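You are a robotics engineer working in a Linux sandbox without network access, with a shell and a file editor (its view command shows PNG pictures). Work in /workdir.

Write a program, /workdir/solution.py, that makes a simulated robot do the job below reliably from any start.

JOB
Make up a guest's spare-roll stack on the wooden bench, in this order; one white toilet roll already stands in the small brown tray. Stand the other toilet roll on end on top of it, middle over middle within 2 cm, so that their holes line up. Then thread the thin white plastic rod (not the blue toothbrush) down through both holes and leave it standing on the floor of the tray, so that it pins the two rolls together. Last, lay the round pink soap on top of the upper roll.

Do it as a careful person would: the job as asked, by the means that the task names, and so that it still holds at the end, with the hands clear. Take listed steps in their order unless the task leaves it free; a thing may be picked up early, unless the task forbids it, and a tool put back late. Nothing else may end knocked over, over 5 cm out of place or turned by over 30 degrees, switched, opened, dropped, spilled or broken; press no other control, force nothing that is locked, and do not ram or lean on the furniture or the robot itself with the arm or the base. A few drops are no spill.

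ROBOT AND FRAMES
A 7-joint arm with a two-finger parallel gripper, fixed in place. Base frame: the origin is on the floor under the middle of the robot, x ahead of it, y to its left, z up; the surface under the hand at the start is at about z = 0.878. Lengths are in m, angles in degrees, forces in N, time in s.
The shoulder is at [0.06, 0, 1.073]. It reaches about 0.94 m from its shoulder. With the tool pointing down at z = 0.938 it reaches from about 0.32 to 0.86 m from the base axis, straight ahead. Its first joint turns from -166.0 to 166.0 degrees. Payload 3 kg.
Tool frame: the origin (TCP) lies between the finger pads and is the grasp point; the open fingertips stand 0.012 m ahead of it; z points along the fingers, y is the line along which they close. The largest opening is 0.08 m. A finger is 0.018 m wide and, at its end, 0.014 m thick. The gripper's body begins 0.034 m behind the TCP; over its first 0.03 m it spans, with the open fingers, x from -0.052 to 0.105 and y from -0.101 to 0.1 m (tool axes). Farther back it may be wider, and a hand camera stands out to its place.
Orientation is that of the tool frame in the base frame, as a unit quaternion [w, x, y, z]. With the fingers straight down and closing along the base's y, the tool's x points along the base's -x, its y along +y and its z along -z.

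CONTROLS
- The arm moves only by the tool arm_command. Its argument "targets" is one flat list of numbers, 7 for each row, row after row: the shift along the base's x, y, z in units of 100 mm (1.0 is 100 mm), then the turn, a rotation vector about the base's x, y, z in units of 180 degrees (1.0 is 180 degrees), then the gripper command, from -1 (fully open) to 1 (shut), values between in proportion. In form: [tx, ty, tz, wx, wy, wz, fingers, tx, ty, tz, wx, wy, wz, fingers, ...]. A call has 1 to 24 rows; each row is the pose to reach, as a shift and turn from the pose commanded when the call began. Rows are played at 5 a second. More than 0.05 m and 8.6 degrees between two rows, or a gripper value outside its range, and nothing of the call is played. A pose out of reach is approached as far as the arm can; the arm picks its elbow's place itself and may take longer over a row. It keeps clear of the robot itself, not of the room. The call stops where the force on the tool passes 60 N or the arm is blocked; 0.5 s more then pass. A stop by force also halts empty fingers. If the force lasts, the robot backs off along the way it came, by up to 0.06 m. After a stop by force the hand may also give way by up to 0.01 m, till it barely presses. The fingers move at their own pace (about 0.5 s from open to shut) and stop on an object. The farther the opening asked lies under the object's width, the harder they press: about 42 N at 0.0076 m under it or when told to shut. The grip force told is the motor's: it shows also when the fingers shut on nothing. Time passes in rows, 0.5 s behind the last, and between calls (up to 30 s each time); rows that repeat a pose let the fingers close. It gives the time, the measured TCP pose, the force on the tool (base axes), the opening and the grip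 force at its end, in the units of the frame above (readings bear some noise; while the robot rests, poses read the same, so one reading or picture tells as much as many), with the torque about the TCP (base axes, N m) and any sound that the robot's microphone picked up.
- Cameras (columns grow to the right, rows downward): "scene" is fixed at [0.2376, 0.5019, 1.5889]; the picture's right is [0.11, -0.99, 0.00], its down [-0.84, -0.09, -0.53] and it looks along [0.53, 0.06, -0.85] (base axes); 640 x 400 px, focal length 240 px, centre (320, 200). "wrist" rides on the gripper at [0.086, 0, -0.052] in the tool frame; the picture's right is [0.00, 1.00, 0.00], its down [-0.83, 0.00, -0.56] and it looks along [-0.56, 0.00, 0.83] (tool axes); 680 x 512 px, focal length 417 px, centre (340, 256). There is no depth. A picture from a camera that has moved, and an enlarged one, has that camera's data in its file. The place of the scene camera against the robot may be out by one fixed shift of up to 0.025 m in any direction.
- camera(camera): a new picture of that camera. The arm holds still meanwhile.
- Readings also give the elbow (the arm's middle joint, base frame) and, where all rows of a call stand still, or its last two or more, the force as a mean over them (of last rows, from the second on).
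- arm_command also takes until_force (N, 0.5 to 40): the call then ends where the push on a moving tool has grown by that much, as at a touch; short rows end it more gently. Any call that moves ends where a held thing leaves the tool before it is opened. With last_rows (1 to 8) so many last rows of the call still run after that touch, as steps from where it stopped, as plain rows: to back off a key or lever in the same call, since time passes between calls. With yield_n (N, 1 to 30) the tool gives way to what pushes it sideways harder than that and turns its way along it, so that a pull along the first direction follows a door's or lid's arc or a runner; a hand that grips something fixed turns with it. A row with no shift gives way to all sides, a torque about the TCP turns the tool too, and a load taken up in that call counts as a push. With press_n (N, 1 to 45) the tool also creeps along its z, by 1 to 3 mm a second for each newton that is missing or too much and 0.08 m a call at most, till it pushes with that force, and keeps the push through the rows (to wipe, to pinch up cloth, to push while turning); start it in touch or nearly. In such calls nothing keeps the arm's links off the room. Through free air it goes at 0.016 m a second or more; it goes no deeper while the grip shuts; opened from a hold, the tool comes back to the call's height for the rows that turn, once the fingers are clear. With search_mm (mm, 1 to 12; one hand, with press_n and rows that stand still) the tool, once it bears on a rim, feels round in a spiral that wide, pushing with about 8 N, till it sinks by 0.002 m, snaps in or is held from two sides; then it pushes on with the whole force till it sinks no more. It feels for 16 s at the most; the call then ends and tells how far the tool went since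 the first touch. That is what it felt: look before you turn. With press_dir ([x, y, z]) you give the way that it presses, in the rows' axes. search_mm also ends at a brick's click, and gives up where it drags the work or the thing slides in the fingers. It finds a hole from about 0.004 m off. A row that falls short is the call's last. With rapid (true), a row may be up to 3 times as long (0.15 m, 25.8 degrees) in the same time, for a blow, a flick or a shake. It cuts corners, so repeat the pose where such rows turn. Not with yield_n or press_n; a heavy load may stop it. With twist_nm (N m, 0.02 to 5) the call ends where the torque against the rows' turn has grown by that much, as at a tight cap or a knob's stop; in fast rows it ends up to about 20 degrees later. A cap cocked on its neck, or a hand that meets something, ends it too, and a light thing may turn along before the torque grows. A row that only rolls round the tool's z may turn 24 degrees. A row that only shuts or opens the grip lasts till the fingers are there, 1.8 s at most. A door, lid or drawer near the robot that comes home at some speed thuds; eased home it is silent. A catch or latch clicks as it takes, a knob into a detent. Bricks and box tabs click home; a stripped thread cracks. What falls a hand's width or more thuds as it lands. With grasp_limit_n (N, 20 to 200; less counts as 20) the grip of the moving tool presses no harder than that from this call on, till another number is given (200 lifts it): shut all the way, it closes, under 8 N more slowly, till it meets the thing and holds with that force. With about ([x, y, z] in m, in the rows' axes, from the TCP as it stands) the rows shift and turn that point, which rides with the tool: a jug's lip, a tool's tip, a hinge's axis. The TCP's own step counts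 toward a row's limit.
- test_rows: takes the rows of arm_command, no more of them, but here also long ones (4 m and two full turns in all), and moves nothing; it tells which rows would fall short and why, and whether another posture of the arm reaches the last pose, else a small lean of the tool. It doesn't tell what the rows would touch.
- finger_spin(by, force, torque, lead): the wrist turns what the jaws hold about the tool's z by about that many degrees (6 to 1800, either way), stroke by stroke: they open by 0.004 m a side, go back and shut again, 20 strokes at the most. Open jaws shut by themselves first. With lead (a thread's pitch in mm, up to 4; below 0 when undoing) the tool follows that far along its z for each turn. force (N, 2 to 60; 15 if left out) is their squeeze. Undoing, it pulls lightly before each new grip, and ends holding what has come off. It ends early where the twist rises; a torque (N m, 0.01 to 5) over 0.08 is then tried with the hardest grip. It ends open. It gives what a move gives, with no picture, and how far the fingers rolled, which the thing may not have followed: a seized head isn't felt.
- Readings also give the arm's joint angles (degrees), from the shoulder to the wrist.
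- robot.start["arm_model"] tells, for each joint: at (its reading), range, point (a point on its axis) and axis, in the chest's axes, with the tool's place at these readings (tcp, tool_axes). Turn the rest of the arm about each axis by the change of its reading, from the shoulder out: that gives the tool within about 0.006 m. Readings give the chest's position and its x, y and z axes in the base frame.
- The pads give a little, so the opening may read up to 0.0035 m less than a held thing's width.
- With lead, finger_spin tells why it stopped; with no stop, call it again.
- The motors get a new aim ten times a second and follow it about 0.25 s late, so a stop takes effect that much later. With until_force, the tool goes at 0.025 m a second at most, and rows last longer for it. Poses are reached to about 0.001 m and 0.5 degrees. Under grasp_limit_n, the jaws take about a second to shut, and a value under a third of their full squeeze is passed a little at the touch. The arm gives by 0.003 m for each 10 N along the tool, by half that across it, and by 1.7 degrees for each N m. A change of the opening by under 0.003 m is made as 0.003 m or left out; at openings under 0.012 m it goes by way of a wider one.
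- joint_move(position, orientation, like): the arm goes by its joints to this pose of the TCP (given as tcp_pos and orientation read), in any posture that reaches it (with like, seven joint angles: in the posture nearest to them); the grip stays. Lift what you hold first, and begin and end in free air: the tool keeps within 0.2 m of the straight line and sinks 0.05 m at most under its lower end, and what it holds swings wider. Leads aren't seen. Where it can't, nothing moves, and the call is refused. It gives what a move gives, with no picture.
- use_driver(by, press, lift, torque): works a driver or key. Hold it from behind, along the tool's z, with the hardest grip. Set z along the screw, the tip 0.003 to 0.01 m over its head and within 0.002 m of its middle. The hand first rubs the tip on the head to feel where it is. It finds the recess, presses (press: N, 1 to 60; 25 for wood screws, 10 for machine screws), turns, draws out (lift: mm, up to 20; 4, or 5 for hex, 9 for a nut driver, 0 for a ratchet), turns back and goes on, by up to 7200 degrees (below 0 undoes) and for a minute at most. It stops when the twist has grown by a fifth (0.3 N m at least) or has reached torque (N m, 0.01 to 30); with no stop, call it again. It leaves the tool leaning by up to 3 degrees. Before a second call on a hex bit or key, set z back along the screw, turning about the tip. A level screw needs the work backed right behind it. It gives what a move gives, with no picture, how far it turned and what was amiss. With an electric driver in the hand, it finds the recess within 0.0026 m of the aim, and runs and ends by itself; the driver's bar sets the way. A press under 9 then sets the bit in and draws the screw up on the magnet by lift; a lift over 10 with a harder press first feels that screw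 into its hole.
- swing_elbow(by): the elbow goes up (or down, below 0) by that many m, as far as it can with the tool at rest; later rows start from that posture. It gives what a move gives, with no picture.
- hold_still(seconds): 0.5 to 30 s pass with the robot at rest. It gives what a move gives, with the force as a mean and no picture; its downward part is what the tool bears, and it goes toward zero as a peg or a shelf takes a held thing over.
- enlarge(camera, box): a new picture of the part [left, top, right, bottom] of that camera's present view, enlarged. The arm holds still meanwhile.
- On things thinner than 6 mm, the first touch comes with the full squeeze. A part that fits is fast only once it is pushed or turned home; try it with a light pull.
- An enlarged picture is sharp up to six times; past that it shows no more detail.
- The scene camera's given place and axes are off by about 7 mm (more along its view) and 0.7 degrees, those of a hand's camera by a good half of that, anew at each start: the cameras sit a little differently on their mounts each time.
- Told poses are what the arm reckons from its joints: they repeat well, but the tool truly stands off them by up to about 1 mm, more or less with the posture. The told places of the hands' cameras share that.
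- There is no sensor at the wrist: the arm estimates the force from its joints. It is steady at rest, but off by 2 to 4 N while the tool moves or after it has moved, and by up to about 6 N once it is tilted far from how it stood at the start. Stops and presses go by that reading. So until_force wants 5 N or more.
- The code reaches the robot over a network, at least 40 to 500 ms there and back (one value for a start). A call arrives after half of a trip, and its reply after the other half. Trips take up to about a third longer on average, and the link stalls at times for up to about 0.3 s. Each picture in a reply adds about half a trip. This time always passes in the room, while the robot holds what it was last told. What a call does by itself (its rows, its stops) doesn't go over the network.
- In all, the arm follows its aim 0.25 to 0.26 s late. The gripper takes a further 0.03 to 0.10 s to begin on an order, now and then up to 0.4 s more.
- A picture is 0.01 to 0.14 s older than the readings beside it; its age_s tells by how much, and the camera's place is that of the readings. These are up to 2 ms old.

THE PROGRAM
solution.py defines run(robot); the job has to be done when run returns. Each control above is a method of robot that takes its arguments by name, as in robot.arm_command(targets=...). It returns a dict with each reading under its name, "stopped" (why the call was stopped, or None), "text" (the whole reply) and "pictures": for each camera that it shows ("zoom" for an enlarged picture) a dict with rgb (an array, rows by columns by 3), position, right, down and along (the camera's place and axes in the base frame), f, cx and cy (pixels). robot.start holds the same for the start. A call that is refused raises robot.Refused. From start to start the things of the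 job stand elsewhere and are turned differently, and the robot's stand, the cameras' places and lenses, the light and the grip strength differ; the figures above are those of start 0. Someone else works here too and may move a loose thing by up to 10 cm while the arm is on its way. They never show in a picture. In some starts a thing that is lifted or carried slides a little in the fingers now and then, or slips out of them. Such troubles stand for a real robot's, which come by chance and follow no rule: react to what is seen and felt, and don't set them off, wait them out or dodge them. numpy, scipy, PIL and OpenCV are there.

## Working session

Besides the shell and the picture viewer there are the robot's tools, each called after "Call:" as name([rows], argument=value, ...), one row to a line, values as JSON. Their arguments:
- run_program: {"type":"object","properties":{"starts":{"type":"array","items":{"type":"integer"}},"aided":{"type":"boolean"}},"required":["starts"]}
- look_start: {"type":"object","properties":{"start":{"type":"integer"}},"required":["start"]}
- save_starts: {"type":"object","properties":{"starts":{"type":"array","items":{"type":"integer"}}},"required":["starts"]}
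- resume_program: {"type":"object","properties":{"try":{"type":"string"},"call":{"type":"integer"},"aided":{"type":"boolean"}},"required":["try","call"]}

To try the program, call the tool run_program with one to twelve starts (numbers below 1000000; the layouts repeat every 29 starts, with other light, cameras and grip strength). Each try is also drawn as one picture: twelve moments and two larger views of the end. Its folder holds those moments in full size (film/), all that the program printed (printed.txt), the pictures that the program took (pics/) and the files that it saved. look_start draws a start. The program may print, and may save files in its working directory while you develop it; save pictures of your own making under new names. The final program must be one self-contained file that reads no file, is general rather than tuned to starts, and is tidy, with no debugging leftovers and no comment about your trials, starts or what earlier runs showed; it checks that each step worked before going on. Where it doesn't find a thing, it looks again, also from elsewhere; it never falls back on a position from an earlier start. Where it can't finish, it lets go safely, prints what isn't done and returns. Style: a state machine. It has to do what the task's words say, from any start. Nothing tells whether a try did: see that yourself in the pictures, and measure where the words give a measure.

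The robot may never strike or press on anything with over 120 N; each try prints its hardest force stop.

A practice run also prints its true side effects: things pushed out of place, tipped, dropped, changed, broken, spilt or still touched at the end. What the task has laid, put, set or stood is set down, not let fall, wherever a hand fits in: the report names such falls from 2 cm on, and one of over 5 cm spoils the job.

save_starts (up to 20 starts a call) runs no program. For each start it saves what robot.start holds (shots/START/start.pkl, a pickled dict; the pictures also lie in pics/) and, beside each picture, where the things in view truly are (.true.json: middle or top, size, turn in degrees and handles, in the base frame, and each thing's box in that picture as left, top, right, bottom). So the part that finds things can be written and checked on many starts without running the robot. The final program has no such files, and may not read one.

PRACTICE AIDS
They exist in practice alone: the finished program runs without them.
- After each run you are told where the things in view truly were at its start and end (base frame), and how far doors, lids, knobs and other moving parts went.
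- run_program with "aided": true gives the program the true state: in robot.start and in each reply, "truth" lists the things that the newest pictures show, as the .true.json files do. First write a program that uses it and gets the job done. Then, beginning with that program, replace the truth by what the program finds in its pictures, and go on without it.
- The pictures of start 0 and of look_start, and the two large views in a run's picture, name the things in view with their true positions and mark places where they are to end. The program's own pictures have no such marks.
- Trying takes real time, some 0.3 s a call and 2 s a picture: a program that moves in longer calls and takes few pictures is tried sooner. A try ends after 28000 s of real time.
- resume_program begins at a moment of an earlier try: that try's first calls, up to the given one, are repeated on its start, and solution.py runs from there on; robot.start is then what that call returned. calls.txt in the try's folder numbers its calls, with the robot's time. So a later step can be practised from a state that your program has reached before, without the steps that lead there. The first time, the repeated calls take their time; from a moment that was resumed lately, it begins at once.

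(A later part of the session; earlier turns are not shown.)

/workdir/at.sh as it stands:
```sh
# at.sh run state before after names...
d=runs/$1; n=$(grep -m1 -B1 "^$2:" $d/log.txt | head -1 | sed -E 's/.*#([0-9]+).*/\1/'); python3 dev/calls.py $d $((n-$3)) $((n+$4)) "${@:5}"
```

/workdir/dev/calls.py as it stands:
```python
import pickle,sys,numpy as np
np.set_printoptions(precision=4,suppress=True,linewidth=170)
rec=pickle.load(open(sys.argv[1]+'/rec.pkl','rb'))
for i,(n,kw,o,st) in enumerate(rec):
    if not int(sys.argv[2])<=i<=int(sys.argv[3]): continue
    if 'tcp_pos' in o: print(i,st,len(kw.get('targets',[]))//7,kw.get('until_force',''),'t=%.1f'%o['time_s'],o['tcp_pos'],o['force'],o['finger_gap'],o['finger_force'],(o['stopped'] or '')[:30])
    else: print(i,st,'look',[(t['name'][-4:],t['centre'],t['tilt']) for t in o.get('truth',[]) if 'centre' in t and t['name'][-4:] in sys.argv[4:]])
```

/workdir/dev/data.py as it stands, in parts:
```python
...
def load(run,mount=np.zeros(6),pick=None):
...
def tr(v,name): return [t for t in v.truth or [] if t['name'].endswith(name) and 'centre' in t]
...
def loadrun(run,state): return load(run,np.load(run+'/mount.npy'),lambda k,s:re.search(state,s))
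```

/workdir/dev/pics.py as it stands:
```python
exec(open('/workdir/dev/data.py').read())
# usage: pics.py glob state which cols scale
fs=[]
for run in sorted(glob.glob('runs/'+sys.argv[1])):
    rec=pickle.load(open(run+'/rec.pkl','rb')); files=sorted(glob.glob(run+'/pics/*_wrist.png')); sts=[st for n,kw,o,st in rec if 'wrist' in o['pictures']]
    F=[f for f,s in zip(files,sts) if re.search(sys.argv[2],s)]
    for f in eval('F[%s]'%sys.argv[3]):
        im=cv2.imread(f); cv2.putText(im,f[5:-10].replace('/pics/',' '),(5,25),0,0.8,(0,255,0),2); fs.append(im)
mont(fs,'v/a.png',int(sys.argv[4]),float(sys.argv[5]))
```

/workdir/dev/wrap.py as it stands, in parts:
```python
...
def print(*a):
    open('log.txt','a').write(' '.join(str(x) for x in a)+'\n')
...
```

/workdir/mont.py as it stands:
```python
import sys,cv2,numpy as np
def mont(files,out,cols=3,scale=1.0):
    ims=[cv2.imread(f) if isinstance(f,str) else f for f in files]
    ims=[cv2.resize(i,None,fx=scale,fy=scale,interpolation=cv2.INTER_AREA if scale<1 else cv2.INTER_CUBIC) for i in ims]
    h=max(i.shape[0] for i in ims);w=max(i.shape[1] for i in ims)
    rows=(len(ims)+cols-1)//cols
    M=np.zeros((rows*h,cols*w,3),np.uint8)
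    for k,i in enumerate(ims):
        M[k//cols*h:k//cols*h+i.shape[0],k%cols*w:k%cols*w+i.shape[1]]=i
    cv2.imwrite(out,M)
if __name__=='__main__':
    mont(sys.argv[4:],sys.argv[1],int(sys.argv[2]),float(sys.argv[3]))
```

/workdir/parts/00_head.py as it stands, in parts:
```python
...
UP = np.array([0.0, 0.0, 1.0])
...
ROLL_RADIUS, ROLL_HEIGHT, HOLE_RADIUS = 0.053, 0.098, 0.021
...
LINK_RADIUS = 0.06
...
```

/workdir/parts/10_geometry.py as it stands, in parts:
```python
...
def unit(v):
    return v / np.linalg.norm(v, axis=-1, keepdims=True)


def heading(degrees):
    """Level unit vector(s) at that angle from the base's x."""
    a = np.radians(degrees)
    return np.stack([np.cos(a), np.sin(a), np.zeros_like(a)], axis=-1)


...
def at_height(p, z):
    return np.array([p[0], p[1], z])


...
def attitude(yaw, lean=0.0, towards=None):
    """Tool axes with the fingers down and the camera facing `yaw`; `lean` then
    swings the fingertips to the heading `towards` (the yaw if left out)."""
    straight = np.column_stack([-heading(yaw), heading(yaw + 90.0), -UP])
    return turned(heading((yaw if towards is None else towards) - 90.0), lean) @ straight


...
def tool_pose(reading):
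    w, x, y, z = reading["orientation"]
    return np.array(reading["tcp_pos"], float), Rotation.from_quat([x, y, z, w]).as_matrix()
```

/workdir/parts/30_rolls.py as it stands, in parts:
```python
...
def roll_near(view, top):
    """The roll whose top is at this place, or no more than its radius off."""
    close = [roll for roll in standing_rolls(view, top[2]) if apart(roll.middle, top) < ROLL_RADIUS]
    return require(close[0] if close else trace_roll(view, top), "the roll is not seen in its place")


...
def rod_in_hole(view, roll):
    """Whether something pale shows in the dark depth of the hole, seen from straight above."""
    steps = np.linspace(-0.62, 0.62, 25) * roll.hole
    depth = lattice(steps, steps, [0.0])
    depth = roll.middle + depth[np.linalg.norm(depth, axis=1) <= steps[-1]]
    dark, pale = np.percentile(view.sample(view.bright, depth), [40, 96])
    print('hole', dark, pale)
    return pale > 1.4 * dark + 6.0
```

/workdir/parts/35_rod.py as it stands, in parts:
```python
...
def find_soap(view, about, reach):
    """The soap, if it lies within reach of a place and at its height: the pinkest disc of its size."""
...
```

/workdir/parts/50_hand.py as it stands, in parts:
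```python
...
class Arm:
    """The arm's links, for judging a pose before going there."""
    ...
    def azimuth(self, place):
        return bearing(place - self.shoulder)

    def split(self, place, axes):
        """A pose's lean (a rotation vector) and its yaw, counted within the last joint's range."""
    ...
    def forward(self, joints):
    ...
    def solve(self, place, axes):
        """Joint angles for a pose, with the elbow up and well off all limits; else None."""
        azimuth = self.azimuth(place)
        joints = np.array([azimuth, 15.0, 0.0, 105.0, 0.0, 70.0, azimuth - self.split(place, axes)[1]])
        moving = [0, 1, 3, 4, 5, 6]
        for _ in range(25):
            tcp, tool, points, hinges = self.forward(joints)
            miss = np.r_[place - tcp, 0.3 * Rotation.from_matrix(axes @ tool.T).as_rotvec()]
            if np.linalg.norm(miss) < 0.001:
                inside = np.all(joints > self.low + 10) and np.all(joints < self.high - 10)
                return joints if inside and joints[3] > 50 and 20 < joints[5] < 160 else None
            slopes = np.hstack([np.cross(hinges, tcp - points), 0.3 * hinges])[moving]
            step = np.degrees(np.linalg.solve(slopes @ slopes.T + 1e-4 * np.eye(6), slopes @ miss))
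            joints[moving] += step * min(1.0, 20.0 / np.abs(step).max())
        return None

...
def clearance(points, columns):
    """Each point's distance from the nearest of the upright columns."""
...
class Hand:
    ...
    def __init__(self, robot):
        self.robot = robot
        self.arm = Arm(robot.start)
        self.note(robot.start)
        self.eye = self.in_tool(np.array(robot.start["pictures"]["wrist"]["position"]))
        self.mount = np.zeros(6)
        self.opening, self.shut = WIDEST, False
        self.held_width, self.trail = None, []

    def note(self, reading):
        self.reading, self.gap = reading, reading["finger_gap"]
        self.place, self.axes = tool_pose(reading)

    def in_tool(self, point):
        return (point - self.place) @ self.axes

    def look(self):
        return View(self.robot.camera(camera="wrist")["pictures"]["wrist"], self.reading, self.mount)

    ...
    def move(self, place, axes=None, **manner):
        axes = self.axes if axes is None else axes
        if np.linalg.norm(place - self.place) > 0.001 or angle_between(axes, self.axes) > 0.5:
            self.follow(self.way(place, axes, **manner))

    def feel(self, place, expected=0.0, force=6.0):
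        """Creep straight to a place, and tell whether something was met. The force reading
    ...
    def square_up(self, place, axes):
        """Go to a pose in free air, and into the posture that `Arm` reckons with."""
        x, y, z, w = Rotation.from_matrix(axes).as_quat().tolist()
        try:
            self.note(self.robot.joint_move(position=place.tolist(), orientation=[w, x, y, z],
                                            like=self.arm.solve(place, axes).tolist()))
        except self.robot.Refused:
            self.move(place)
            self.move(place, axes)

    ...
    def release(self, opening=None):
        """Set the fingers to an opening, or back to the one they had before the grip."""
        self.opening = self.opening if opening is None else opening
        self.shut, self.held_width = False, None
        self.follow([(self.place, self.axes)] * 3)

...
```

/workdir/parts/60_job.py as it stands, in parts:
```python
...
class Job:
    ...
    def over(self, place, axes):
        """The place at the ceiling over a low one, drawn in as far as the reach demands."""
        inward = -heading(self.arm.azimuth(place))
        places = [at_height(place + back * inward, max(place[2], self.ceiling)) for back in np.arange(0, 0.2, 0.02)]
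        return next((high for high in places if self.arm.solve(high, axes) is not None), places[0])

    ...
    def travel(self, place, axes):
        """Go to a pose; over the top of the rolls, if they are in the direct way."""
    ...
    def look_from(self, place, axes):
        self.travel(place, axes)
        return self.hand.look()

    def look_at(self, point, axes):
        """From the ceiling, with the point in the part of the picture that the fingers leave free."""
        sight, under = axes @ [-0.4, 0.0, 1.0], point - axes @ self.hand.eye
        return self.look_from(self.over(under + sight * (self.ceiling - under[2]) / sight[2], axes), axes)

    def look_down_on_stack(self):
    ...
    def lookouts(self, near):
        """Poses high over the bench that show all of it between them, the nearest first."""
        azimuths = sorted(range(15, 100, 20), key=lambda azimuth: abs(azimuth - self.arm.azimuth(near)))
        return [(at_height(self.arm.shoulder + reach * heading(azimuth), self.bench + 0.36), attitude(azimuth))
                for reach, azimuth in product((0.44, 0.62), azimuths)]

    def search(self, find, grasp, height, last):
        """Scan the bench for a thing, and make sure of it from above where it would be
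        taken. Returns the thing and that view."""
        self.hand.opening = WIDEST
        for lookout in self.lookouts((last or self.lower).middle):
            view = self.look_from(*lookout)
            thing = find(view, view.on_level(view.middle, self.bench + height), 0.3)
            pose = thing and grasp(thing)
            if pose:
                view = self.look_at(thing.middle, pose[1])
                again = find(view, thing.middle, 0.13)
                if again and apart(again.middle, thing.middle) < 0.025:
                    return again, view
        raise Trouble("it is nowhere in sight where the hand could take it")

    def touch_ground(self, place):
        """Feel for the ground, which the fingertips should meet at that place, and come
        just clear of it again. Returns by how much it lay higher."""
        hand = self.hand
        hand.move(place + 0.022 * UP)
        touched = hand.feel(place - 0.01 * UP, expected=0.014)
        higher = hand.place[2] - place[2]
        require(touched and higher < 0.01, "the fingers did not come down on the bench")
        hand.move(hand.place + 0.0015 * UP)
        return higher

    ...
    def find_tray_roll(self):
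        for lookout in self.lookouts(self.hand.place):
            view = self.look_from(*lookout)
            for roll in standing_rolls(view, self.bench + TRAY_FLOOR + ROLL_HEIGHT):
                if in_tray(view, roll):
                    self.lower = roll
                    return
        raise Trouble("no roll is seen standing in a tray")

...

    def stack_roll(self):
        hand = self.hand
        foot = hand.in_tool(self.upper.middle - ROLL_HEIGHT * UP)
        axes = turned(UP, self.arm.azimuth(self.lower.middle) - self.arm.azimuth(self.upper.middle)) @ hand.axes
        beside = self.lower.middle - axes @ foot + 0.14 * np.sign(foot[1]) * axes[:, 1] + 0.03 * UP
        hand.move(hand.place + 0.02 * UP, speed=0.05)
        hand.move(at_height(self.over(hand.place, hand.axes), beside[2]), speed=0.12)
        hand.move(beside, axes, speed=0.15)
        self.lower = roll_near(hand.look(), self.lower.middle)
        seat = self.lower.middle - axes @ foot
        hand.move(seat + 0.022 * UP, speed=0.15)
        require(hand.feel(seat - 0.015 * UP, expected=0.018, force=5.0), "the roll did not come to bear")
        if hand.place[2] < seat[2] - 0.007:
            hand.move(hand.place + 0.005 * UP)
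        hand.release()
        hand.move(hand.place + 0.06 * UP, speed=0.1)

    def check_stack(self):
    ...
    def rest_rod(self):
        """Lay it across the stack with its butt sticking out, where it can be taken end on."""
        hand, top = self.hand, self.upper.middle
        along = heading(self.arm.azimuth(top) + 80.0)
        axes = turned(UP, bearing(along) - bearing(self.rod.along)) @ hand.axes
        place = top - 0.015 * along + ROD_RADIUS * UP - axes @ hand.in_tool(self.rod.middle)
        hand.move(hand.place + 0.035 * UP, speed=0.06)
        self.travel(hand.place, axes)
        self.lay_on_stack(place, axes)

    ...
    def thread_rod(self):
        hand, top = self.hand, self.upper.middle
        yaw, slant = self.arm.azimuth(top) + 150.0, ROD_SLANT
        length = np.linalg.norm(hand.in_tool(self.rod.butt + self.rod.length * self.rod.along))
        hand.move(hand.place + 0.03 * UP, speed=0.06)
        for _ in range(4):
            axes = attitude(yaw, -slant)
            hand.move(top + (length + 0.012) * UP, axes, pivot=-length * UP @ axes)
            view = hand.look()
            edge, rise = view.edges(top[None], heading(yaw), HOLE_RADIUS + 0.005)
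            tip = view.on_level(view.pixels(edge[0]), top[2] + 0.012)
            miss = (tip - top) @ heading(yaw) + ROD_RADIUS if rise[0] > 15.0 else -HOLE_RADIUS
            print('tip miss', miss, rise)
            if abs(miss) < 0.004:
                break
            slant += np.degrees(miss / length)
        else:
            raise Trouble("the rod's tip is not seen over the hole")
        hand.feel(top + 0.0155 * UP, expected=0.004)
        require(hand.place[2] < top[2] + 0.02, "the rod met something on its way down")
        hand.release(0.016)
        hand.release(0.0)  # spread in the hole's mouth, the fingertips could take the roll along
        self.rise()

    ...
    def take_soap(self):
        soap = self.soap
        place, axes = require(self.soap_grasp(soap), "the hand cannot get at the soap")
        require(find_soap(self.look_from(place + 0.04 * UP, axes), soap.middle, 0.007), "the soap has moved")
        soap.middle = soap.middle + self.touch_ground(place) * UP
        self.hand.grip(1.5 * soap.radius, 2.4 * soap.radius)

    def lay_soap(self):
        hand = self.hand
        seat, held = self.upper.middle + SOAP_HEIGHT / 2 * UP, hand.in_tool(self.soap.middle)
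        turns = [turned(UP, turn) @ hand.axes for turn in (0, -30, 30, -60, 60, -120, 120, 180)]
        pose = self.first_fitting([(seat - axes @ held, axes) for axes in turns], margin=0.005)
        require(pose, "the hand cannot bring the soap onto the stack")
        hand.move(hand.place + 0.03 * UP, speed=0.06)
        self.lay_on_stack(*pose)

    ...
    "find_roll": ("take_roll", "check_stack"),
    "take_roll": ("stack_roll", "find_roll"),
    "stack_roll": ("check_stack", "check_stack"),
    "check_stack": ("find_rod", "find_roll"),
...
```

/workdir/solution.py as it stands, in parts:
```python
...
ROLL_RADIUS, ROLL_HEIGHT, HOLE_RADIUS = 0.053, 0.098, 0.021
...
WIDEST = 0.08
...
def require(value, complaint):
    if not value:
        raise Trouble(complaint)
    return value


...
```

```bash
cd /workdir && sh at.sh 011_start12 stack_roll 7 3 roll; echo; sh at.sh 011_start19 stack_roll 7 3 roll; echo; for d in runs/01[01]_start*; do n=$(grep -m1 '^\. stack_roll' $d/log.txt | sed -E 's/.*#([0-9]+).*/\1/'); echo $d; python3 dev/calls.py $d $((n-6)) $n roll | grep -B1 -A1 ' 5.0 t=' | cut -c1-150; done
```

```text
20 take_roll 11 7.0 t=32.4 [0.149, 0.7138, 0.9535] [0.7, 0.7, 0.9] 0.0551 0.1 
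21 take_roll 4  t=35.0 [0.1488, 0.7138, 0.9535] [1.2, 0.3, 0.9] 0.0312 15.3 
22 stack_roll 4  t=36.6 [0.1496, 0.7132, 0.974] [-0.7, -0.6, -2.0] 0.0304 16.1 
23 stack_roll 6  t=38.8 [0.1496, 0.7135, 1.0864] [-0.3, 1.0, -1.5] 0.03 16.4 
24 stack_roll 7  t=41.0 [0.2795, 0.6059, 1.0857] [0.5, -0.5, -1.4] 0.03 17.5 
25 stack_roll look [('roll', [0.249, 0.623, 1.056], 0), ('roll', [0.37, 0.555, 0.927], 0)]
26 stack_roll 6  t=43.3 [0.4021, 0.538, 1.0783] [-0.6, 0.9, -1.3] 0.03 17.4 
27 stack_roll 11 5.0 t=46.3 [0.4038, 0.5387, 1.047] [1.7, 0.1, 4.1] 0.03 16.9 
28 stack_roll 24  t=51.8 [0.1489, 0.7134, 1.0694] [1.3, 0.1, 0.4] 0.0296 16.1 
29 stack_roll 9  t=54.4 [0.149, 0.713, 0.9528] [0.2, -0.5, -2.0] 0.0296 16.1 
30 stack_roll 3  t=56.0 [0.1491, 0.7131, 0.953] [-1.0, -0.8, -1.0] 0.0547 0.0 

18 take_roll 12 7.0 t=32.0 [0.2931, 0.605, 0.9551] [0.6, 0.5, 0.1] 0.0551 0.1 
19 take_roll 4  t=34.5 [0.2932, 0.605, 0.955] [0.6, 0.8, 0.0] 0.031 15.5 
20 stack_roll 4  t=36.1 [0.2927, 0.6046, 0.9747] [1.5, -0.3, -1.1] 0.0304 16.4 
21 stack_roll 6  t=38.2 [0.2926, 0.6043, 1.0892] [-1.0, -0.4, -0.1] 0.0304 16.4 
22 stack_roll 3  t=39.7 [0.3292, 0.6114, 1.0892] [-0.4, -0.4, 0.4] 0.0302 17.0 
23 stack_roll look [('roll', [0.298, 0.63, 1.059], 0), ('roll', [0.415, 0.556, 0.929], 0)]
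24 stack_roll 6  t=42.4 [0.4468, 0.5366, 1.0816] [0.2, 0.8, 0.5] 0.0302 16.5 
25 stack_roll 11 5.0 t=45.5 [0.4459, 0.5364, 1.0465] [1.5, -0.6, 2.1] 0.0306 17.9 
26 stack_roll 24  t=51.1 [0.293, 0.6053, 1.0059] [0.8, -0.4, 0.2] 0.0302 16.4 
27 stack_roll 6  t=53.2 [0.2933, 0.6047, 0.9551] [0.4, -0.4, 0.1] 0.0302 16.3 
28 stack_roll 3  t=54.8 [0.2933, 0.6047, 0.9552] [0.5, -0.5, 0.3] 0.0553 0.1 

runs/010_start1
29 stack_roll 6  t=47.4 [0.3547, 0.5239, 1.0875] [0.0, -1.2, -0.4] 0.0326 18.4 
30 stack_roll 11 5.0 t=49.9 [0.3548, 0.5239, 1.0645] [1.0, -0.6, 0.0] 0.0325 18.6 stopped in row 9: the force on
31 stack_roll 3  t=51.6 [0.3542, 0.5244, 1.0644] [1.0, -0.6, 0.1] 0.0554 0.1 
runs/010_start10
33 stack_roll 6  t=62.2 [0.3044, 0.5638, 1.0948] [-0.2, 1.2, -2.7] 0.029 13.4 
34 stack_roll 11 5.0 t=65.0 [0.3044, 0.5645, 1.0715] [-1.4, 1.0, -2.1] 0.0292 13.5 stopped in row 9: the force on
35 stack_roll 3  t=66.8 [0.3044, 0.5645, 1.0718] [-1.1, 0.8, -1.3] 0.0551 0.1 
runs/010_start2
27 stack_roll 6  t=39.9 [0.352, 0.5019, 1.0751] [-0.1, -0.5, -1.9] 0.032 16.4 
28 stack_roll 11 5.0 t=41.9 [0.351, 0.5022, 1.0578] [-1.0, 0.3, 0.1] 0.0319 20.1 stopped in row 7: the force on
29 stack_roll 3  t=43.3 [0.351, 0.5023, 1.0579] [-1.0, 0.2, 0.9] 0.0547 0.0 
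runs/010_start5
25 stack_roll 6  t=37.9 [0.4479, 0.505, 1.0874] [-0.9, 2.2, -1.5] 0.03 19.4 
26 stack_roll 11 5.0 t=40.3 [0.4475, 0.5049, 1.064] [1.5, 0.5, -1.8] 0.0296 19.4 stopped in row 9: the force on
27 stack_roll 3  t=41.8 [0.4475, 0.5049, 1.064] [1.3, 0.4, -0.9] 0.0548 0.1 
runs/010_start6
29 stack_roll 6  t=40.9 [0.3534, 0.5591, 1.0878] [0.7, -2.3, -1.2] 0.0289 17.0 
30 stack_roll 11 5.0 t=43.6 [0.3531, 0.5587, 1.0548] [-0.5, -3.9, 13.4] 0.0289 17.1 
runs/010_start7
33 stack_roll 6  t=44.7 [0.3121, 0.5207, 1.0851] [0.3, 0.7, -1.8] 0.0357 16.2 
34 stack_roll 11 5.0 t=47.0 [0.3123, 0.5212, 1.0615] [0.0, 1.4, -1.3] 0.0357 16.3 stopped in row 9: the force on
35 stack_roll 3  t=48.4 [0.3123, 0.5213, 1.0616] [0.0, 1.6, 0.9] 0.0545 0.1 
runs/010_start8
35 stack_roll 6  t=56.4 [0.419, 0.4865, 1.0823] [-1.7, 0.2, -0.9] 0.0318 18.2 
36 stack_roll 11 5.0 t=58.8 [0.4188, 0.4869, 1.062] [-1.4, 0.1, -0.5] 0.0318 18.3 stopped in row 8: the force on
37 stack_roll 3  t=60.5 [0.4189, 0.4869, 1.0622] [-1.3, -0.1, 0.3] 0.0549 0.0 
runs/010_start9
27 stack_roll 6  t=41.9 [0.3783, 0.4996, 1.0946] [-0.3, 2.2, -1.2] 0.0308 17.3 
28 stack_roll 11 5.0 t=44.4 [0.3785, 0.4999, 1.071] [-0.1, 0.6, -0.8] 0.0308 16.7 stopped in row 9: the force on
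29 stack_roll 3  t=45.9 [0.3786, 0.4999, 1.0711] [-0.3, 0.5, -0.2] 0.0547 0.0 
runs/011_start12
26 stack_roll 6  t=43.3 [0.4021, 0.538, 1.0783] [-0.6, 0.9, -1.3] 0.03 17.4 
27 stack_roll 11 5.0 t=46.3 [0.4038, 0.5387, 1.047] [1.7, 0.1, 4.1] 0.03 16.9 
runs/011_start13
28 stack_roll 6  t=42.5 [0.3694, 0.51, 1.0827] [-0.4, 0.8, 0.7] 0.0289 16.4 
29 stack_roll 11 5.0 t=44.9 [0.3696, 0.51, 1.0585] [-0.4, 0.3, 0.6] 0.0289 16.7 stopped in row 9: the force on
30 stack_roll 3  t=46.4 [0.3696, 0.51, 1.0586] [-0.3, 0.3, 0.5] 0.0548 0.1 
runs/011_start15
28 stack_roll 6  t=41.2 [0.2746, 0.5933, 1.0861] [-2.0, -2.0, -2.5] 0.03 15.3 
29 stack_roll 11 5.0 t=43.4 [0.2748, 0.5934, 1.066] [-1.3, -0.1, -1.1] 0.0293 17.0 stopped in row 8: the force on
30 stack_roll 3  t=44.9 [0.2747, 0.5934, 1.0661] [-1.1, 0.5, 0.3] 0.0552 0.1 
runs/011_start17
24 stack_roll 6  t=41.6 [0.2982, 0.6138, 1.0872] [-0.4, -2.4, 0.4] 0.0306 18.1 
25 stack_roll 11 5.0 t=44.2 [0.2981, 0.6138, 1.0615] [-0.4, 0.5, 1.3] 0.0306 18.2 stopped in row 9: the force on
26 stack_roll 3  t=45.7 [0.2981, 0.6138, 1.0614] [-0.4, -0.1, 1.4] 0.0546 0.0 
runs/011_start18
34 stack_roll 6  t=47.4 [0.4105, 0.4849, 1.0795] [1.1, 1.2, -2.0] 0.031 16.2 
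35 stack_roll 11 5.0 t=50.2 [0.4096, 0.4848, 1.0457] [1.5, -2.4, 12.8] 0.0313 17.2 
36 stack_roll 1  t=51.0 [0.4093, 0.4848, 1.0466] [1.3, 0.6, -1.5] 0.031 16.3 
runs/011_start19
24 stack_roll 6  t=42.4 [0.4468, 0.5366, 1.0816] [0.2, 0.8, 0.5] 0.0302 16.5 
25 stack_roll 11 5.0 t=45.5 [0.4459, 0.5364, 1.0465] [1.5, -0.6, 2.1] 0.0306 17.9 
runs/011_start20
24 stack_roll 6  t=39.2 [0.264, 0.5717, 1.0881] [-0.9, 0.0, -0.6] 0.0283 15.3 
25 stack_roll 11 5.0 t=41.5 [0.2634, 0.5715, 1.0671] [-0.7, 0.3, 0.6] 0.0287 16.1 stopped in row 9: the force on
26 stack_roll 3  t=43.0 [0.2635, 0.5716, 1.0671] [-1.2, 0.3, 0.2] 0.0546 0.0 
runs/011_start25
```

```bash
cd /workdir && sh at.sh 011_start17 find_rod 6 2 ' rod'; echo; grep -n 'find_rod\|take_rod' runs/011_start12/log.txt; python3 dev/pics.py '011_start12' 'find_rod' '4:16' 4 0.5
```

```text
46 take_rod 3  t=87.8 [0.5416, 0.5695, 0.8946] [-1.0, -0.3, 0.7] 0.0257 0.0 
47 take_rod 2  t=88.9 [0.5415, 0.5691, 0.9244] [-0.2, -0.5, -0.2] 0.0257 0.0 
48 take_rod 7  t=91.1 [0.5292, 0.5542, 1.1438] [-0.7, -0.3, -0.6] 0.0257 0.1 
49 take_rod 3  t=92.5 [0.5293, 0.5543, 1.1437] [-0.7, -0.4, -0.1] 0.0257 0.2 
50 find_rod 16  t=96.5 [0.3126, 0.3605, 1.2426] [1.1, -1.7, 0.1] 0.0801 0.0 
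51 find_rod look [(' rod', [0.54, 0.571, 0.884], 90)]
52 find_rod 16  t=101.5 [0.5144, 0.5968, 1.1459] [-1.0, -0.8, 1.9] 0.0801 0.1 
53 find_rod 3  t=102.8 [0.5143, 0.5969, 1.1462] [-0.9, -0.8, 2.0] 0.0801 0.1 
54 check_rod 24  t=108.4 [0.321, 0.6033, 1.1779] [-2.3, -1.0, 0.7] 0.0801 0.1 

15:. find_rod #61 t=111 gap=80.2  rod[ 1 -1  1]/90
16:. take_rod #64 t=118 gap=25.1  rod[-41 -32   1]/90
17:take_rod: the rod has moved
18:. find_rod #70 t=129 gap=79.8  rod[ 2 -2  1]/90
19:. take_rod #82 t=154 gap=25.8  rod[  0 -82   1]/90
20:take_rod: SCEN placed at [0.5903 0.4945 0.8832]
22:. find_rod #99 t=195 gap=79.8  rod[  0 -82   1]/90
23:find_rod: the arm fell short of its pose
26:. find_rod #135 t=284 gap=79.8  rod[  0 -82   1]/90
27:find_rod: it is nowhere in sight where the hand could take it
```

View /workdir/v/a.png

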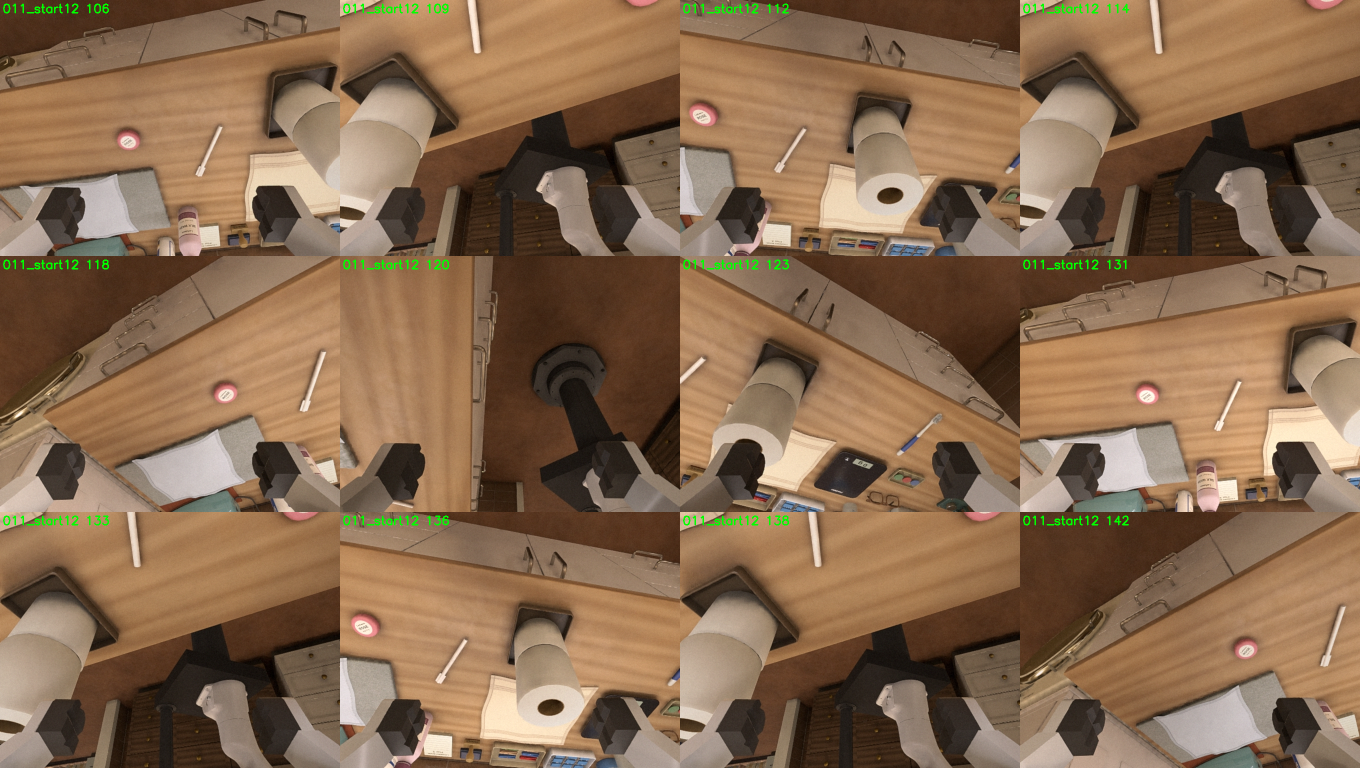

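```bash
cd /workdir && cat > dev/t1.py <<'E'
exec(open('/workdir/dev/data.py').read())
run='runs/011_start25'
for v in loadrun(run,'take_soap|find_soap')[-4:]:
    t=tr(v,'soap')[0]; c=np.array(t['centre']); 
    for dz in (0,-0.005,-0.008):
        s=find_soap(v,c+dz*UP,0.1); print(v.stack,c,t['tilt'],dz,s and ((s.middle-c)*1000).round(1),s and s.radius)
rec=pickle.load(open('runs/011_start17/rec.pkl','rb')); arm=Arm(rec[0][2])
o=rec[52][2]; p,R=tool_pose(o); print(o['joint angles'],arm.split(p,R),arm.solve(p,R))
for b in np.arange(0,.2,.02): print(b,arm.solve(p-b*heading(arm.azimuth(p)),R))
J=[]
for r in glob.glob('runs/01[01]_*'):
    for n,kw,o,st in pickle.load(open(r+'/rec.pkl','rb')):
        if 'joint angles' in o and r!='runs/011_start12': J.append(o['joint angles'])
J=np.array(J); print(J.min(0),J.max(0),arm.low,arm.high)
rec=pickle.load(open('runs/011_start12/rec.pkl','rb'))
for i in range(95,100):
    o=rec[i][2]; print(o.get('tcp_pos'),o.get('joint angles'))
E
python3 dev/t1.py; python3 dev/pics.py '011_start25' 'take_soap|find_soap' '-3:' 3 0.6
```

```text
take_soap [0.639 0.365 0.893] 17 0 [5.9 2.  0. ] 0.028282651901245116
take_soap [0.639 0.365 0.893] 17 -0.005 [ 9.9  4.7 -5. ] 0.029932607650756837
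take_soap [0.639 0.365 0.893] 17 -0.008 [12.3  6.4 -8. ] 0.030922588348388673
find_soap [0.639 0.365 0.893] 17 0 [1.7 0.1 0. ] 0.028227298736572266
find_soap [0.639 0.365 0.893] 17 -0.005 [ 5.3  2.1 -5. ] 0.028586177825927733
find_soap [0.639 0.365 0.893] 17 -0.008 [ 7.5  3.4 -8. ] 0.028801597595214844
find_soap [0.639 0.365 0.893] 17 0 [ 1.6 -0.   0. ] 0.027500097274780273
find_soap [0.639 0.365 0.893] 17 -0.005 [ 3.2  1.  -5. ] 0.02796573257446289
find_soap [0.639 0.365 0.893] 17 -0.008 [ 4.1  1.6 -8. ] 0.02824514389038086
take_soap [0.639 0.365 0.893] 17 0 [6.1 2.2 0. ] 0.028340713500976562
take_soap [0.639 0.365 0.893] 17 -0.005 [10.1  4.9 -5. ] 0.03000351333618164
take_soap [0.639 0.365 0.893] 17 -0.008 [12.6  6.6 -8. ] 0.031001205444335937
[49.2, 50.1, 10.1, 31.4, -7.7, 98.8, 108.7] (array([ 0.0027,  0.0009, -0.    ]), np.float64(-54.10336443216971)) None
0.0 None
0.02 [ 52.6805  37.1666   0.      53.5395   0.1342  89.188  106.781 ]
0.04 [ 52.6809  30.5768   0.      64.3091   0.1343  85.0046 106.7714]
0.06 [ 52.6809  25.401    0.      72.3903   0.1349  82.1072 106.7644]
0.08 [ 52.6807  20.781    0.      79.3602   0.1355  79.7604 106.7584]
0.1 [ 52.6804  16.4478   0.      85.7619   0.1363  77.6839 106.7529]
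0.12 [ 52.6799  12.4933   0.      91.2931   0.137   76.1093 106.7484]
0.14 [ 52.6793   8.7003   0.      96.4175   0.1377  74.7787 106.7443]
0.16 [ 52.6785   5.022    0.     101.2099   0.1383  73.6645 106.7407]
0.18 [ 52.6776   1.4196   0.     105.7274   0.1388  72.7487 106.7373]
[-122.6  -66.9  -16.2   27.1  -69.6   25.5 -149.8] [ 95.2  82.9 145.6 144.8  81.3 118.9 112.2] [-164.  -99. -164.    6. -164.  -33. -209.] [164.  99. 164. 174. 164. 179. 119.]
[0.7742, -0.1159, 1.1369] [-21.5, 35.8, 20.2, 59.1, -11.5, 86.8, -146.0]
None None
[0.1732, 0.4254, 1.2344] [7.7, -37.8, 48.5, 115.1, 27.0, 92.1, -24.2]
None None
[0.0476, 0.4359, 1.2351] [25.8, -37.8, 47.2, 115.8, 26.8, 92.0, -24.6]
```

View /workdir/v/a.png

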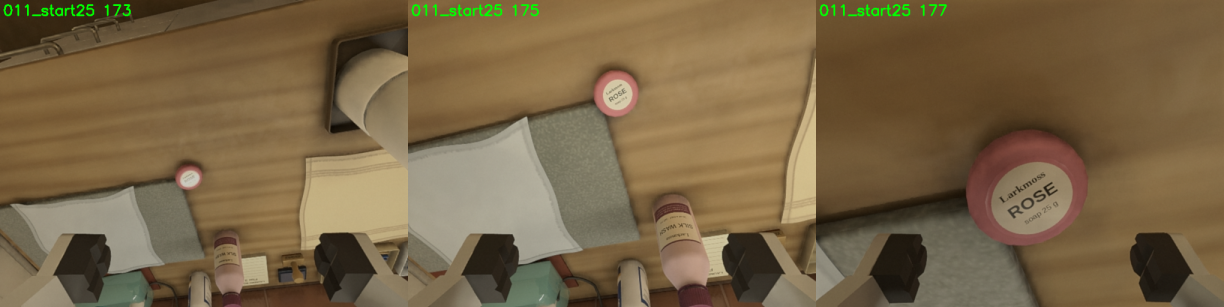

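```bash
cd /workdir && cat runs/*/log.txt | grep '^hole' | awk '{printf "%.2f %.0f/%.0f\n",$3/$2,$2,$3}' | sort -n | tr '\n' ';' | cut -c1-2500; echo; cat > dev/t1.py <<'E'
exec(open('/workdir/dev/data.py').read())
from collections import defaultdict
J=defaultdict(list)
for r in glob.glob('runs/01[01]_*')+glob.glob('runs/009_*'):
    for n,kw,o,st in pickle.load(open(r+'/rec.pkl','rb')):
        if 'joint angles' in o and r!='runs/011_start12': J[st].append(o['joint angles'])
for st in J: print(st,np.min(J[st],0).round(),np.max(J[st],0).round())
rec=pickle.load(open('runs/011_start17/rec.pkl','rb')); arm=Arm(rec[0][2])
for r in (0.3,0.35,0.4,0.45): print(r,arm.solve(at_height(arm.shoulder+r*heading(45),0.89),attitude(45)),arm.solve(at_height(arm.shoulder+r*heading(45),1.14),attitude(45)))
print(rec[0][2]['arm_model']['at'])
E
python3 dev/t1.py
```

```text
1.29 20/26;1.32 23/30;1.33 23/30;1.33 23/31;1.34 19/25;1.37 13/18;1.40 15/21;1.41 11/16;1.45 14/20;1.49 15/22;1.50 13/19;1.50 14/22;1.51 13/19;1.52 14/22;1.53 14/21;1.56 13/20;1.58 12/19;1.58 13/20;1.61 11/17;1.64 13/21;1.64 13/22;1.66 11/18;1.71 12/21;1.75 12/21;4.03 21/83;4.45 10/43;4.85 13/64;4.97 12/61;5.10 13/66;5.23 12/65;5.26 12/63;5.28 25/131;5.34 15/81;5.62 12/65;6.10 21/128;6.11 12/72;6.46 16/101;

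start [ 18. -32.   1.  95.   0.  78.  21.] [ 93.  -6.  43. 129.  13.  94. 112.]
get_ready [ 15. -21.  -2. 116.  -1.  85.  -1.] [ 95. -21.   4. 117.   2.  85.   1.]
find_tray_roll [ 15. -22. -10. 116.  -3.  84.  -4.] [ 95. -21.  11. 117.   4.  85.   3.]
measure_tray_roll [ 24. -16. -16.  93.  -8.  26. -73.] [ 85.  20.  35. 145.   9.  66.  75.]
find_roll [  1. -31.  -8.  49. -31.  65. -18.] [ 81.  46.  52. 117.  20.  94.  30.]
take_roll [ 41.  14.   3.  68. -35.  49.  -3.] [ 78.  51.  48. 103.  -1.  81.  35.]
stack_roll [  9.  -1.  -4.  59. -34.  44.  -4.] [ 78.  50.  52. 119.   1.  88.  41.]
check_stack [  11.  -15.   -1.   72.  -32.   56. -115.] [ 72.  21.  57. 123.   0.  93.   9.]
find_rod [-112.  -59.  -17.   27.  -62.   70. -108.] [ 68.  63. 145. 118.  51. 115. 110.]
take_rod [-120.  -67.   -1.   49.  -67.   36.  -95.] [ 45.  72. 136. 130.  43. 101. 112.]
rest_rod [-123.  -65.   -1.   47.  -65.   41. -118.] [ 44.  69. 142. 129.  42. 102. 102.]
check_rod [ -62.  -25.   15.   94.  -83.   54. -125.] [ 56.  59. 137. 124.   9. 104. -29.]
regrip_rod [-106.  -73.   17.   20. -103.   54. -129.] [ 81.  83. 134. 124.  81. 131.  70.]
thread_rod [-101.  -30.   18.   83.  -64.   41. -151.] [ 41.  81. 128. 128.  81. 111. -77.]
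find_soap [-116.  -43.   26.   53.  -36.   71.  -64.] [ 34.  47. 146. 132.  34. 117.  33.]
take_soap [-122.  -60.   22.   52.  -55.   31.  -47.] [ 28.  61. 139. 144.  44. 119.  61.]
lay_soap [-120.  -58.   23.   51.  -47.   36.  -57.] [ 40.  53. 134. 143.  43.  95.  48.]
check_soap [ -57.  -17.   38.  104.  -66.   55. -116.] [ 40.  38. 126. 121. -16.  86. -76.]
withdraw [-78. -36.  42. 114. -29.  87. -22.] [ 20.  39. 144. 116.  25.  94.  26.]
0.3 None [ 45.0125 -48.2235   0.     150.0725  -0.0017  78.1465   0.0094]
0.35 None [ 45.011  -38.0846   0.     143.958   -0.0017  74.1195   0.008 ]
0.4 [ 45.009   -4.7653   0.     156.2094  -0.0076  28.5507   0.0106] [ 45.0098 -28.5123   0.     136.9379  -0.0016  71.5697   0.007 ]
0.45 [ 45.0084   2.1679   0.     147.1417  -0.0062  30.6942   0.009 ] [ 45.0088 -19.4569   0.     129.1147  -0.0014  70.334    0.0062]
[72.6, -25.03, 8.26, 114.39, 3.48, 90.4, 80.11]
```

```bash
cd /workdir && cat > dev/swivel.py <<'E'
exec(open('/workdir/dev/data.py').read())
for r in sorted(sum([glob.glob('runs/%s_*'%a) for a in sys.argv[1:]],[])):
    rec=pickle.load(open(r+'/rec.pkl','rb')); arm=Arm(rec[0][2]); rolls={}; worst=(9,); sw=(0,); low=(9,)
    for i,(n,kw,o,st) in enumerate(rec):
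        for t in o.get('truth') or []:
            if t['name'].endswith('roll') and 'centre' in t: rolls[t['name']]=np.array(t['centre'])+0.049*UP
        if 'joint angles' in o and rolls and st not in('start',):
            j=np.array(o['joint angles']); place,axes=tool_pose(o)
            _,_,P,H=arm.forward(j); wrist,forearm,aside=P[5],H[4],H[5]
            balls=[wrist - back * forearm + out * aside for back, out in ((0, 0), (0, 0.04), (0, 0.08), (0.07, 0.07), (0.14, 0.05), (0.22, 0),(0.3,0))]+[P[3]]
            c=clearance(np.array(balls),[(m,ROLL_RADIUS) for m in rolls.values()]).min()-LINK_RADIUS
            worst=min(worst,(round(c,3),st,i))
            ax=unit(wrist-arm.shoulder); e=P[3]-arm.shoulder; e=unit(e-(e@ax)*ax); u=unit(UP-(UP@ax)*ax)
            s=np.degrees(np.arctan2(np.cross(u,e)@ax,u@e))
            if abs(s)>abs(sw[0]): sw=(round(s),st,i)
            low=min(low,(round(P[3][2],2),st))
    print(r[5:],'clear',*worst,'| swivel',*sw,'| elbow z',*low)
E
python3 dev/swivel.py 009 010 011
```

```text
009_start0 clear 0.12 take_rod 40 | swivel -147 regrip_rod 100 | elbow z 1.15 regrip_rod
009_start3 clear 0.118 take_rod 44 | swivel -19 find_rod 76 | elbow z 1.25 stack_roll
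009_start4 clear 0.129 take_roll 23 | swivel -131 regrip_rod 131 | elbow z 1.16 regrip_rod
009_start5 clear 0.123 take_rod 40 | swivel -30 find_roll 74 | elbow z 1.26 take_roll
010_start1 clear 0.125 take_rod 44 | swivel -22 find_rod 55 | elbow z 1.26 take_roll
010_start10 clear 0.102 take_soap 88 | swivel -19 find_soap 81 | elbow z 1.29 take_soap
010_start2 clear 0.116 take_rod 42 | swivel -26 find_soap 71 | elbow z 1.3 stack_roll
010_start5 clear 0.1 take_rod 51 | swivel 76 regrip_rod 67 | elbow z 1.16 regrip_rod
010_start6 clear 0.085 take_rod 72 | swivel -39 find_rod 63 | elbow z 1.24 take_soap
010_start7 clear 0.132 take_rod 50 | swivel -43 find_soap 79 | elbow z 1.25 take_roll
010_start8 clear 0.11 take_rod 50 | swivel -27 find_soap 96 | elbow z 1.25 take_soap
010_start9 clear 0.15 take_roll 21 | swivel -20 find_roll 63 | elbow z 1.27 stack_roll
011_start12 clear 0.092 take_rod 80 | swivel -41 find_rod 97 | elbow z 1.23 take_rod
011_start13 clear 0.117 take_rod 62 | swivel -30 withdraw 128 | elbow z 1.2 rest_rod
011_start15 clear 0.122 take_roll 22 | swivel 90 regrip_rod 112 | elbow z 1.12 regrip_rod
011_start17 clear 0.117 take_rod 45 | swivel -55 find_rod 68 | elbow z 1.2 find_rod
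011_start18 clear 0.085 take_rod 51 | swivel 48 regrip_rod 86 | elbow z 1.14 take_rod
011_start19 clear 0.08 take_soap 147 | swivel 61 regrip_rod 110 | elbow z 1.18 take_soap
011_start20 clear 0.091 take_rod 66 | swivel -38 withdraw 133 | elbow z 1.26 rest_rod
011_start25 clear 0.103 take_rod 78 | swivel 37 find_soap 110 | elbow z 1.17 take_soap
```

```bash
cd /workdir && python3 - <<'E'
import re
def sub(f,a,b):
    s=open(f).read(); assert s.count(a)==1,(f,a,s.count(a)); open(f,'w').write(s.replace(a,b))
J='parts/60_job.py'; H='parts/50_hand.py'
sub(J,'''    def look_at(self, point, axes):
        """From the ceiling, with the point in the part of the picture that the fingers leave free."""
        sight, under = axes @ [-0.4, 0.0, 1.0], point - axes @ self.hand.eye
        return self.look_from(self.over(under + sight * (self.ceiling - under[2]) / sight[2], axes), axes)
''','''    def look_at(self, point, preferred):
        """From the ceiling, with the point in the part of the picture that the fingers leave free."""
        for axes in (preferred, attitude(self.arm.azimuth(point))):
            sight, under = axes @ [-0.4, 0.0, 1.0], point - axes @ self.hand.eye
            place = under + sight * (self.ceiling - under[2]) / sight[2]
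            if self.arm.solve(place, axes) is not None:
                break
        return self.look_from(self.over(place, axes), axes)
''')
sub(J,'''    def search(self, find, grasp, height, last):
        """Scan the bench for a thing, and make sure of it from above where it would be
        taken. Returns the thing and that view."""
        self.hand.opening = WIDEST
        for lookout in self.lookouts((last or self.lower).middle):
            view = self.look_from(*lookout)
''','''    def survey(self, near):
        """The views from the lookouts, one after the other."""
        self.hand.opening = WIDEST
        for lookout in self.lookouts(near):
            self.travel(*lookout)
            self.hand.square_up(*lookout)
            yield self.hand.look()

    def search(self, find, grasp, height, last):
        """Scan the bench for a thing, and make sure of it from above where it would be
        taken. Returns the thing and that view."""
        for view in self.survey((last or self.lower).middle):
''')
sub(J,'''        for lookout in self.lookouts(self.hand.place):
            view = self.look_from(*lookout)
''','''        for view in self.survey(self.hand.place):
''')
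sub(H,'''        """Go to a pose in free air, and into the posture that `Arm` reckons with."""
        x, y, z, w = Rotation.from_matrix(axes).as_quat().tolist()
        try:
            self.note(self.robot.joint_move(position=place.tolist(), orientation=[w, x, y, z],
                                            like=self.arm.solve(place, axes).tolist()))
''','''        """Get near the posture that `Arm` reckons with for a pose in free air."""
        joints = self.arm.solve(place, axes)
        if np.abs(joints - self.reading["joint angles"]).max() < 25.0:
            return
        x, y, z, w = Rotation.from_matrix(axes).as_quat().tolist()
        try:
            self.note(self.robot.joint_move(position=place.tolist(), orientation=[w, x, y, z], like=joints.tolist()))
''')
sub(H,'inside and joints[3] > 50 and 20','inside and 50 < joints[3] < 155 and 20')
sub(J,'''    def stack_roll(self):
        hand = self.hand
        foot = hand.in_tool(self.upper.middle - ROLL_HEIGHT * UP)
''','''    def lift_roll(self):
        """Up beside the tray's roll, which is measured once more from there."""
        hand = self.hand
        foot = hand.in_tool(self.upper.middle - ROLL_HEIGHT * UP)
''')
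sub(J,'''        self.lower = roll_near(hand.look(), self.lower.middle)
        seat = self.lower.middle - axes @ foot
        hand.move(seat + 0.022 * UP, speed=0.15)
        require(hand.feel(seat - 0.015 * UP, expected=0.018, force=5.0), "the roll did not come to bear")
        if hand.place[2] < seat[2] - 0.007:
            hand.move(hand.place + 0.005 * UP)
        hand.release()
''','''        self.lower = roll_near(hand.look(), self.lower.middle)

    def stack_roll(self):
        hand = self.hand
        seat = self.lower.middle - hand.axes @ hand.as_gripped(self.upper.middle - ROLL_HEIGHT * UP)
        hand.move(seat + 0.022 * UP, speed=0.15)
        hand.feel(seat - 0.007 * UP, expected=0.011, force=5.0)
        hand.release()
''')
sub(J,'foot = hand.in_tool(self.upper.middle - ROLL_HEIGHT * UP)','foot = hand.as_gripped(self.upper.middle - ROLL_HEIGHT * UP)')
sub(J,'axes @ hand.in_tool(self.rod.middle)','axes @ hand.as_gripped(self.rod.middle)')
sub(J,'hand.in_tool(self.rod.butt +','hand.as_gripped(self.rod.butt +')
sub(J,'hand.in_tool(self.soap.middle)','hand.as_gripped(self.soap.middle)')
sub(H,'''        self.eye = self.in_tool(np.array(robot.start["pictures"]["wrist"]["position"]))
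''','''        self.eye = (robot.start["pictures"]["wrist"]["position"] - self.place) @ self.axes
''')
sub(H,'''    def in_tool(self, point):
        return (point - self.place) @ self.axes
''','''    def as_gripped(self, point):
        """Where a point lay in the tool frame when the fingers last shut."""
        place, axes = self.trail[0]
        return (point - place) @ axes
''')
sub(J,'''    "take_roll": ("stack_roll", "find_roll"),
''','''    "take_roll": ("lift_roll", "find_roll"),
    "lift_roll": ("stack_roll", "find_tray_roll"),
''')
sub(J,'soap.middle, 0.007), "the soap has moved")','soap.middle, 0.016), "the soap has moved")')
sub(J,'''        hand.move(place + 0.022 * UP)
        touched''','''        hand.move(place + 0.025 * UP)
        touched''')
sub(J,'touched and higher < 0.01,','touched and higher < 0.013,')
sub('parts/30_rolls.py','pale > 1.4 * dark + 6.0','pale > 2.0 * dark + 4.0')
E
cat parts/*.py dev/wrap.py > solution.py; python3 -c "import solution"; cat dev/cover.py
```

```text
exec(open('dev/data.py').read())
import types,collections
rng=np.random.default_rng(0); cnt=collections.Counter(); L=[]
for s in range(29):
    T={}
    for f in glob.glob(f'shots/{s}/pics/*.true.json'):
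        t=json.load(open(f)); t=t if isinstance(t,list) else t['things']
        for x in t:
            if 'centre' in x: T[x['name'],tuple(x['centre'])]=x
    g=lambda n:sorted([x for x in T.values() if x['name'].endswith(n)],key=lambda x:x['centre'][2])
    if len(g('roll'))<2 or not g('rod') or not g('soap'): continue
    job=Job(types.SimpleNamespace(start=pickle.load(open(f'shots/{s}/start.pkl','rb'))))
    sp,lo=[np.array(x['centre'])+0.049*UP for x in g('roll')]; job.lower=Roll(lo,.021,None); job.bench=sp[2]-0.098
    tw=g('roll')[1]['yaw']; intray=lambda P,m:((np.abs((P-lo)@heading(tw))<0.08+m)&(np.abs((P-lo)@heading(tw+90))<0.06+m)).any(); off=lambda p:(p-lo)@heading(tw)>0.10
    for k in range(13):
        d=heading(k*30.+rng.uniform(0,30))*0.1*(k>0)
        def note(n,pose,p):
            lean=None if pose is None else round(np.degrees(np.arcsin(-pose[1][2,0])))
            cnt[n,lean]+=1
            if pose is None: L.append((n,s,k,round(apart(p,job.arm.shoulder),2),round(apart(p,lo),3),round((bearing(p-lo)-job.arm.azimuth(lo)+180)%360-180)))
        if not intray(sp+d,0.053) and not off(sp+d): job.upper=Roll(sp+d,.021,None); note('roll',job.roll_grasp(job.upper),sp+d)
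        job.upper=Roll(lo+0.098*UP,.021,None); c=np.array(g('soap')[0]['centre']); job.soap=Soap(c,0.026)
        r=Rod(g('rod')[0]['centre']+d,heading(g('rod')[0]['yaw']+90),0.17); P=r.middle+np.outer(np.linspace(-.085,.085,18),r.along)
        if not intray(P,0.005) and not off(r.middle) and min(apart(p,c) for p in P)>0.035: note('rod',job.rod_grasp(r),r.middle)
        if not intray(c+d,0.027) and not off(c+d): note('soap',job.soap_grasp(Soap(c+d,0.026)),c+d)
print(sorted(cnt.items(),key=str)); print(sorted(L))
```

```bash
cd /workdir && python3 dev/cover.py
```

```text
[(('rod', -24), 6), (('rod', 0), 237), (('rod', 12), 26), (('roll', 0), 206), (('roll', 16), 24), (('roll', 24), 12), (('roll', 31), 7), (('roll', 8), 32), (('roll', None), 7), (('soap', -26), 10), (('soap', -34), 4), (('soap', 0), 226), (('soap', 10), 36), (('soap', 17), 15), (('soap', None), 11)]
[('roll', 3, 1, 0.89, 0.313, 35), ('roll', 3, 2, 0.91, 0.34, 40), ('roll', 3, 3, 0.9, 0.365, 50), ('roll', 11, 2, 0.9, 0.35, 62), ('roll', 11, 3, 0.9, 0.354, 63), ('roll', 27, 2, 0.9, 0.364, 60), ('roll', 27, 3, 0.89, 0.377, 63), ('soap', 2, 1, 0.57, 0.097, -102), ('soap', 9, 6, 0.58, 0.1, -108), ('soap', 11, 1, 0.85, 0.264, -57), ('soap', 11, 6, 0.67, 0.112, -100), ('soap', 11, 7, 0.66, 0.12, -102), ('soap', 21, 2, 0.62, 0.092, -120), ('soap', 22, 1, 0.84, 0.255, -54), ('soap', 22, 4, 0.76, 0.13, -47), ('soap', 22, 6, 0.66, 0.112, -97), ('soap', 26, 6, 0.55, 0.101, -114), ('soap', 27, 5, 0.66, 0.103, -91)]
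```

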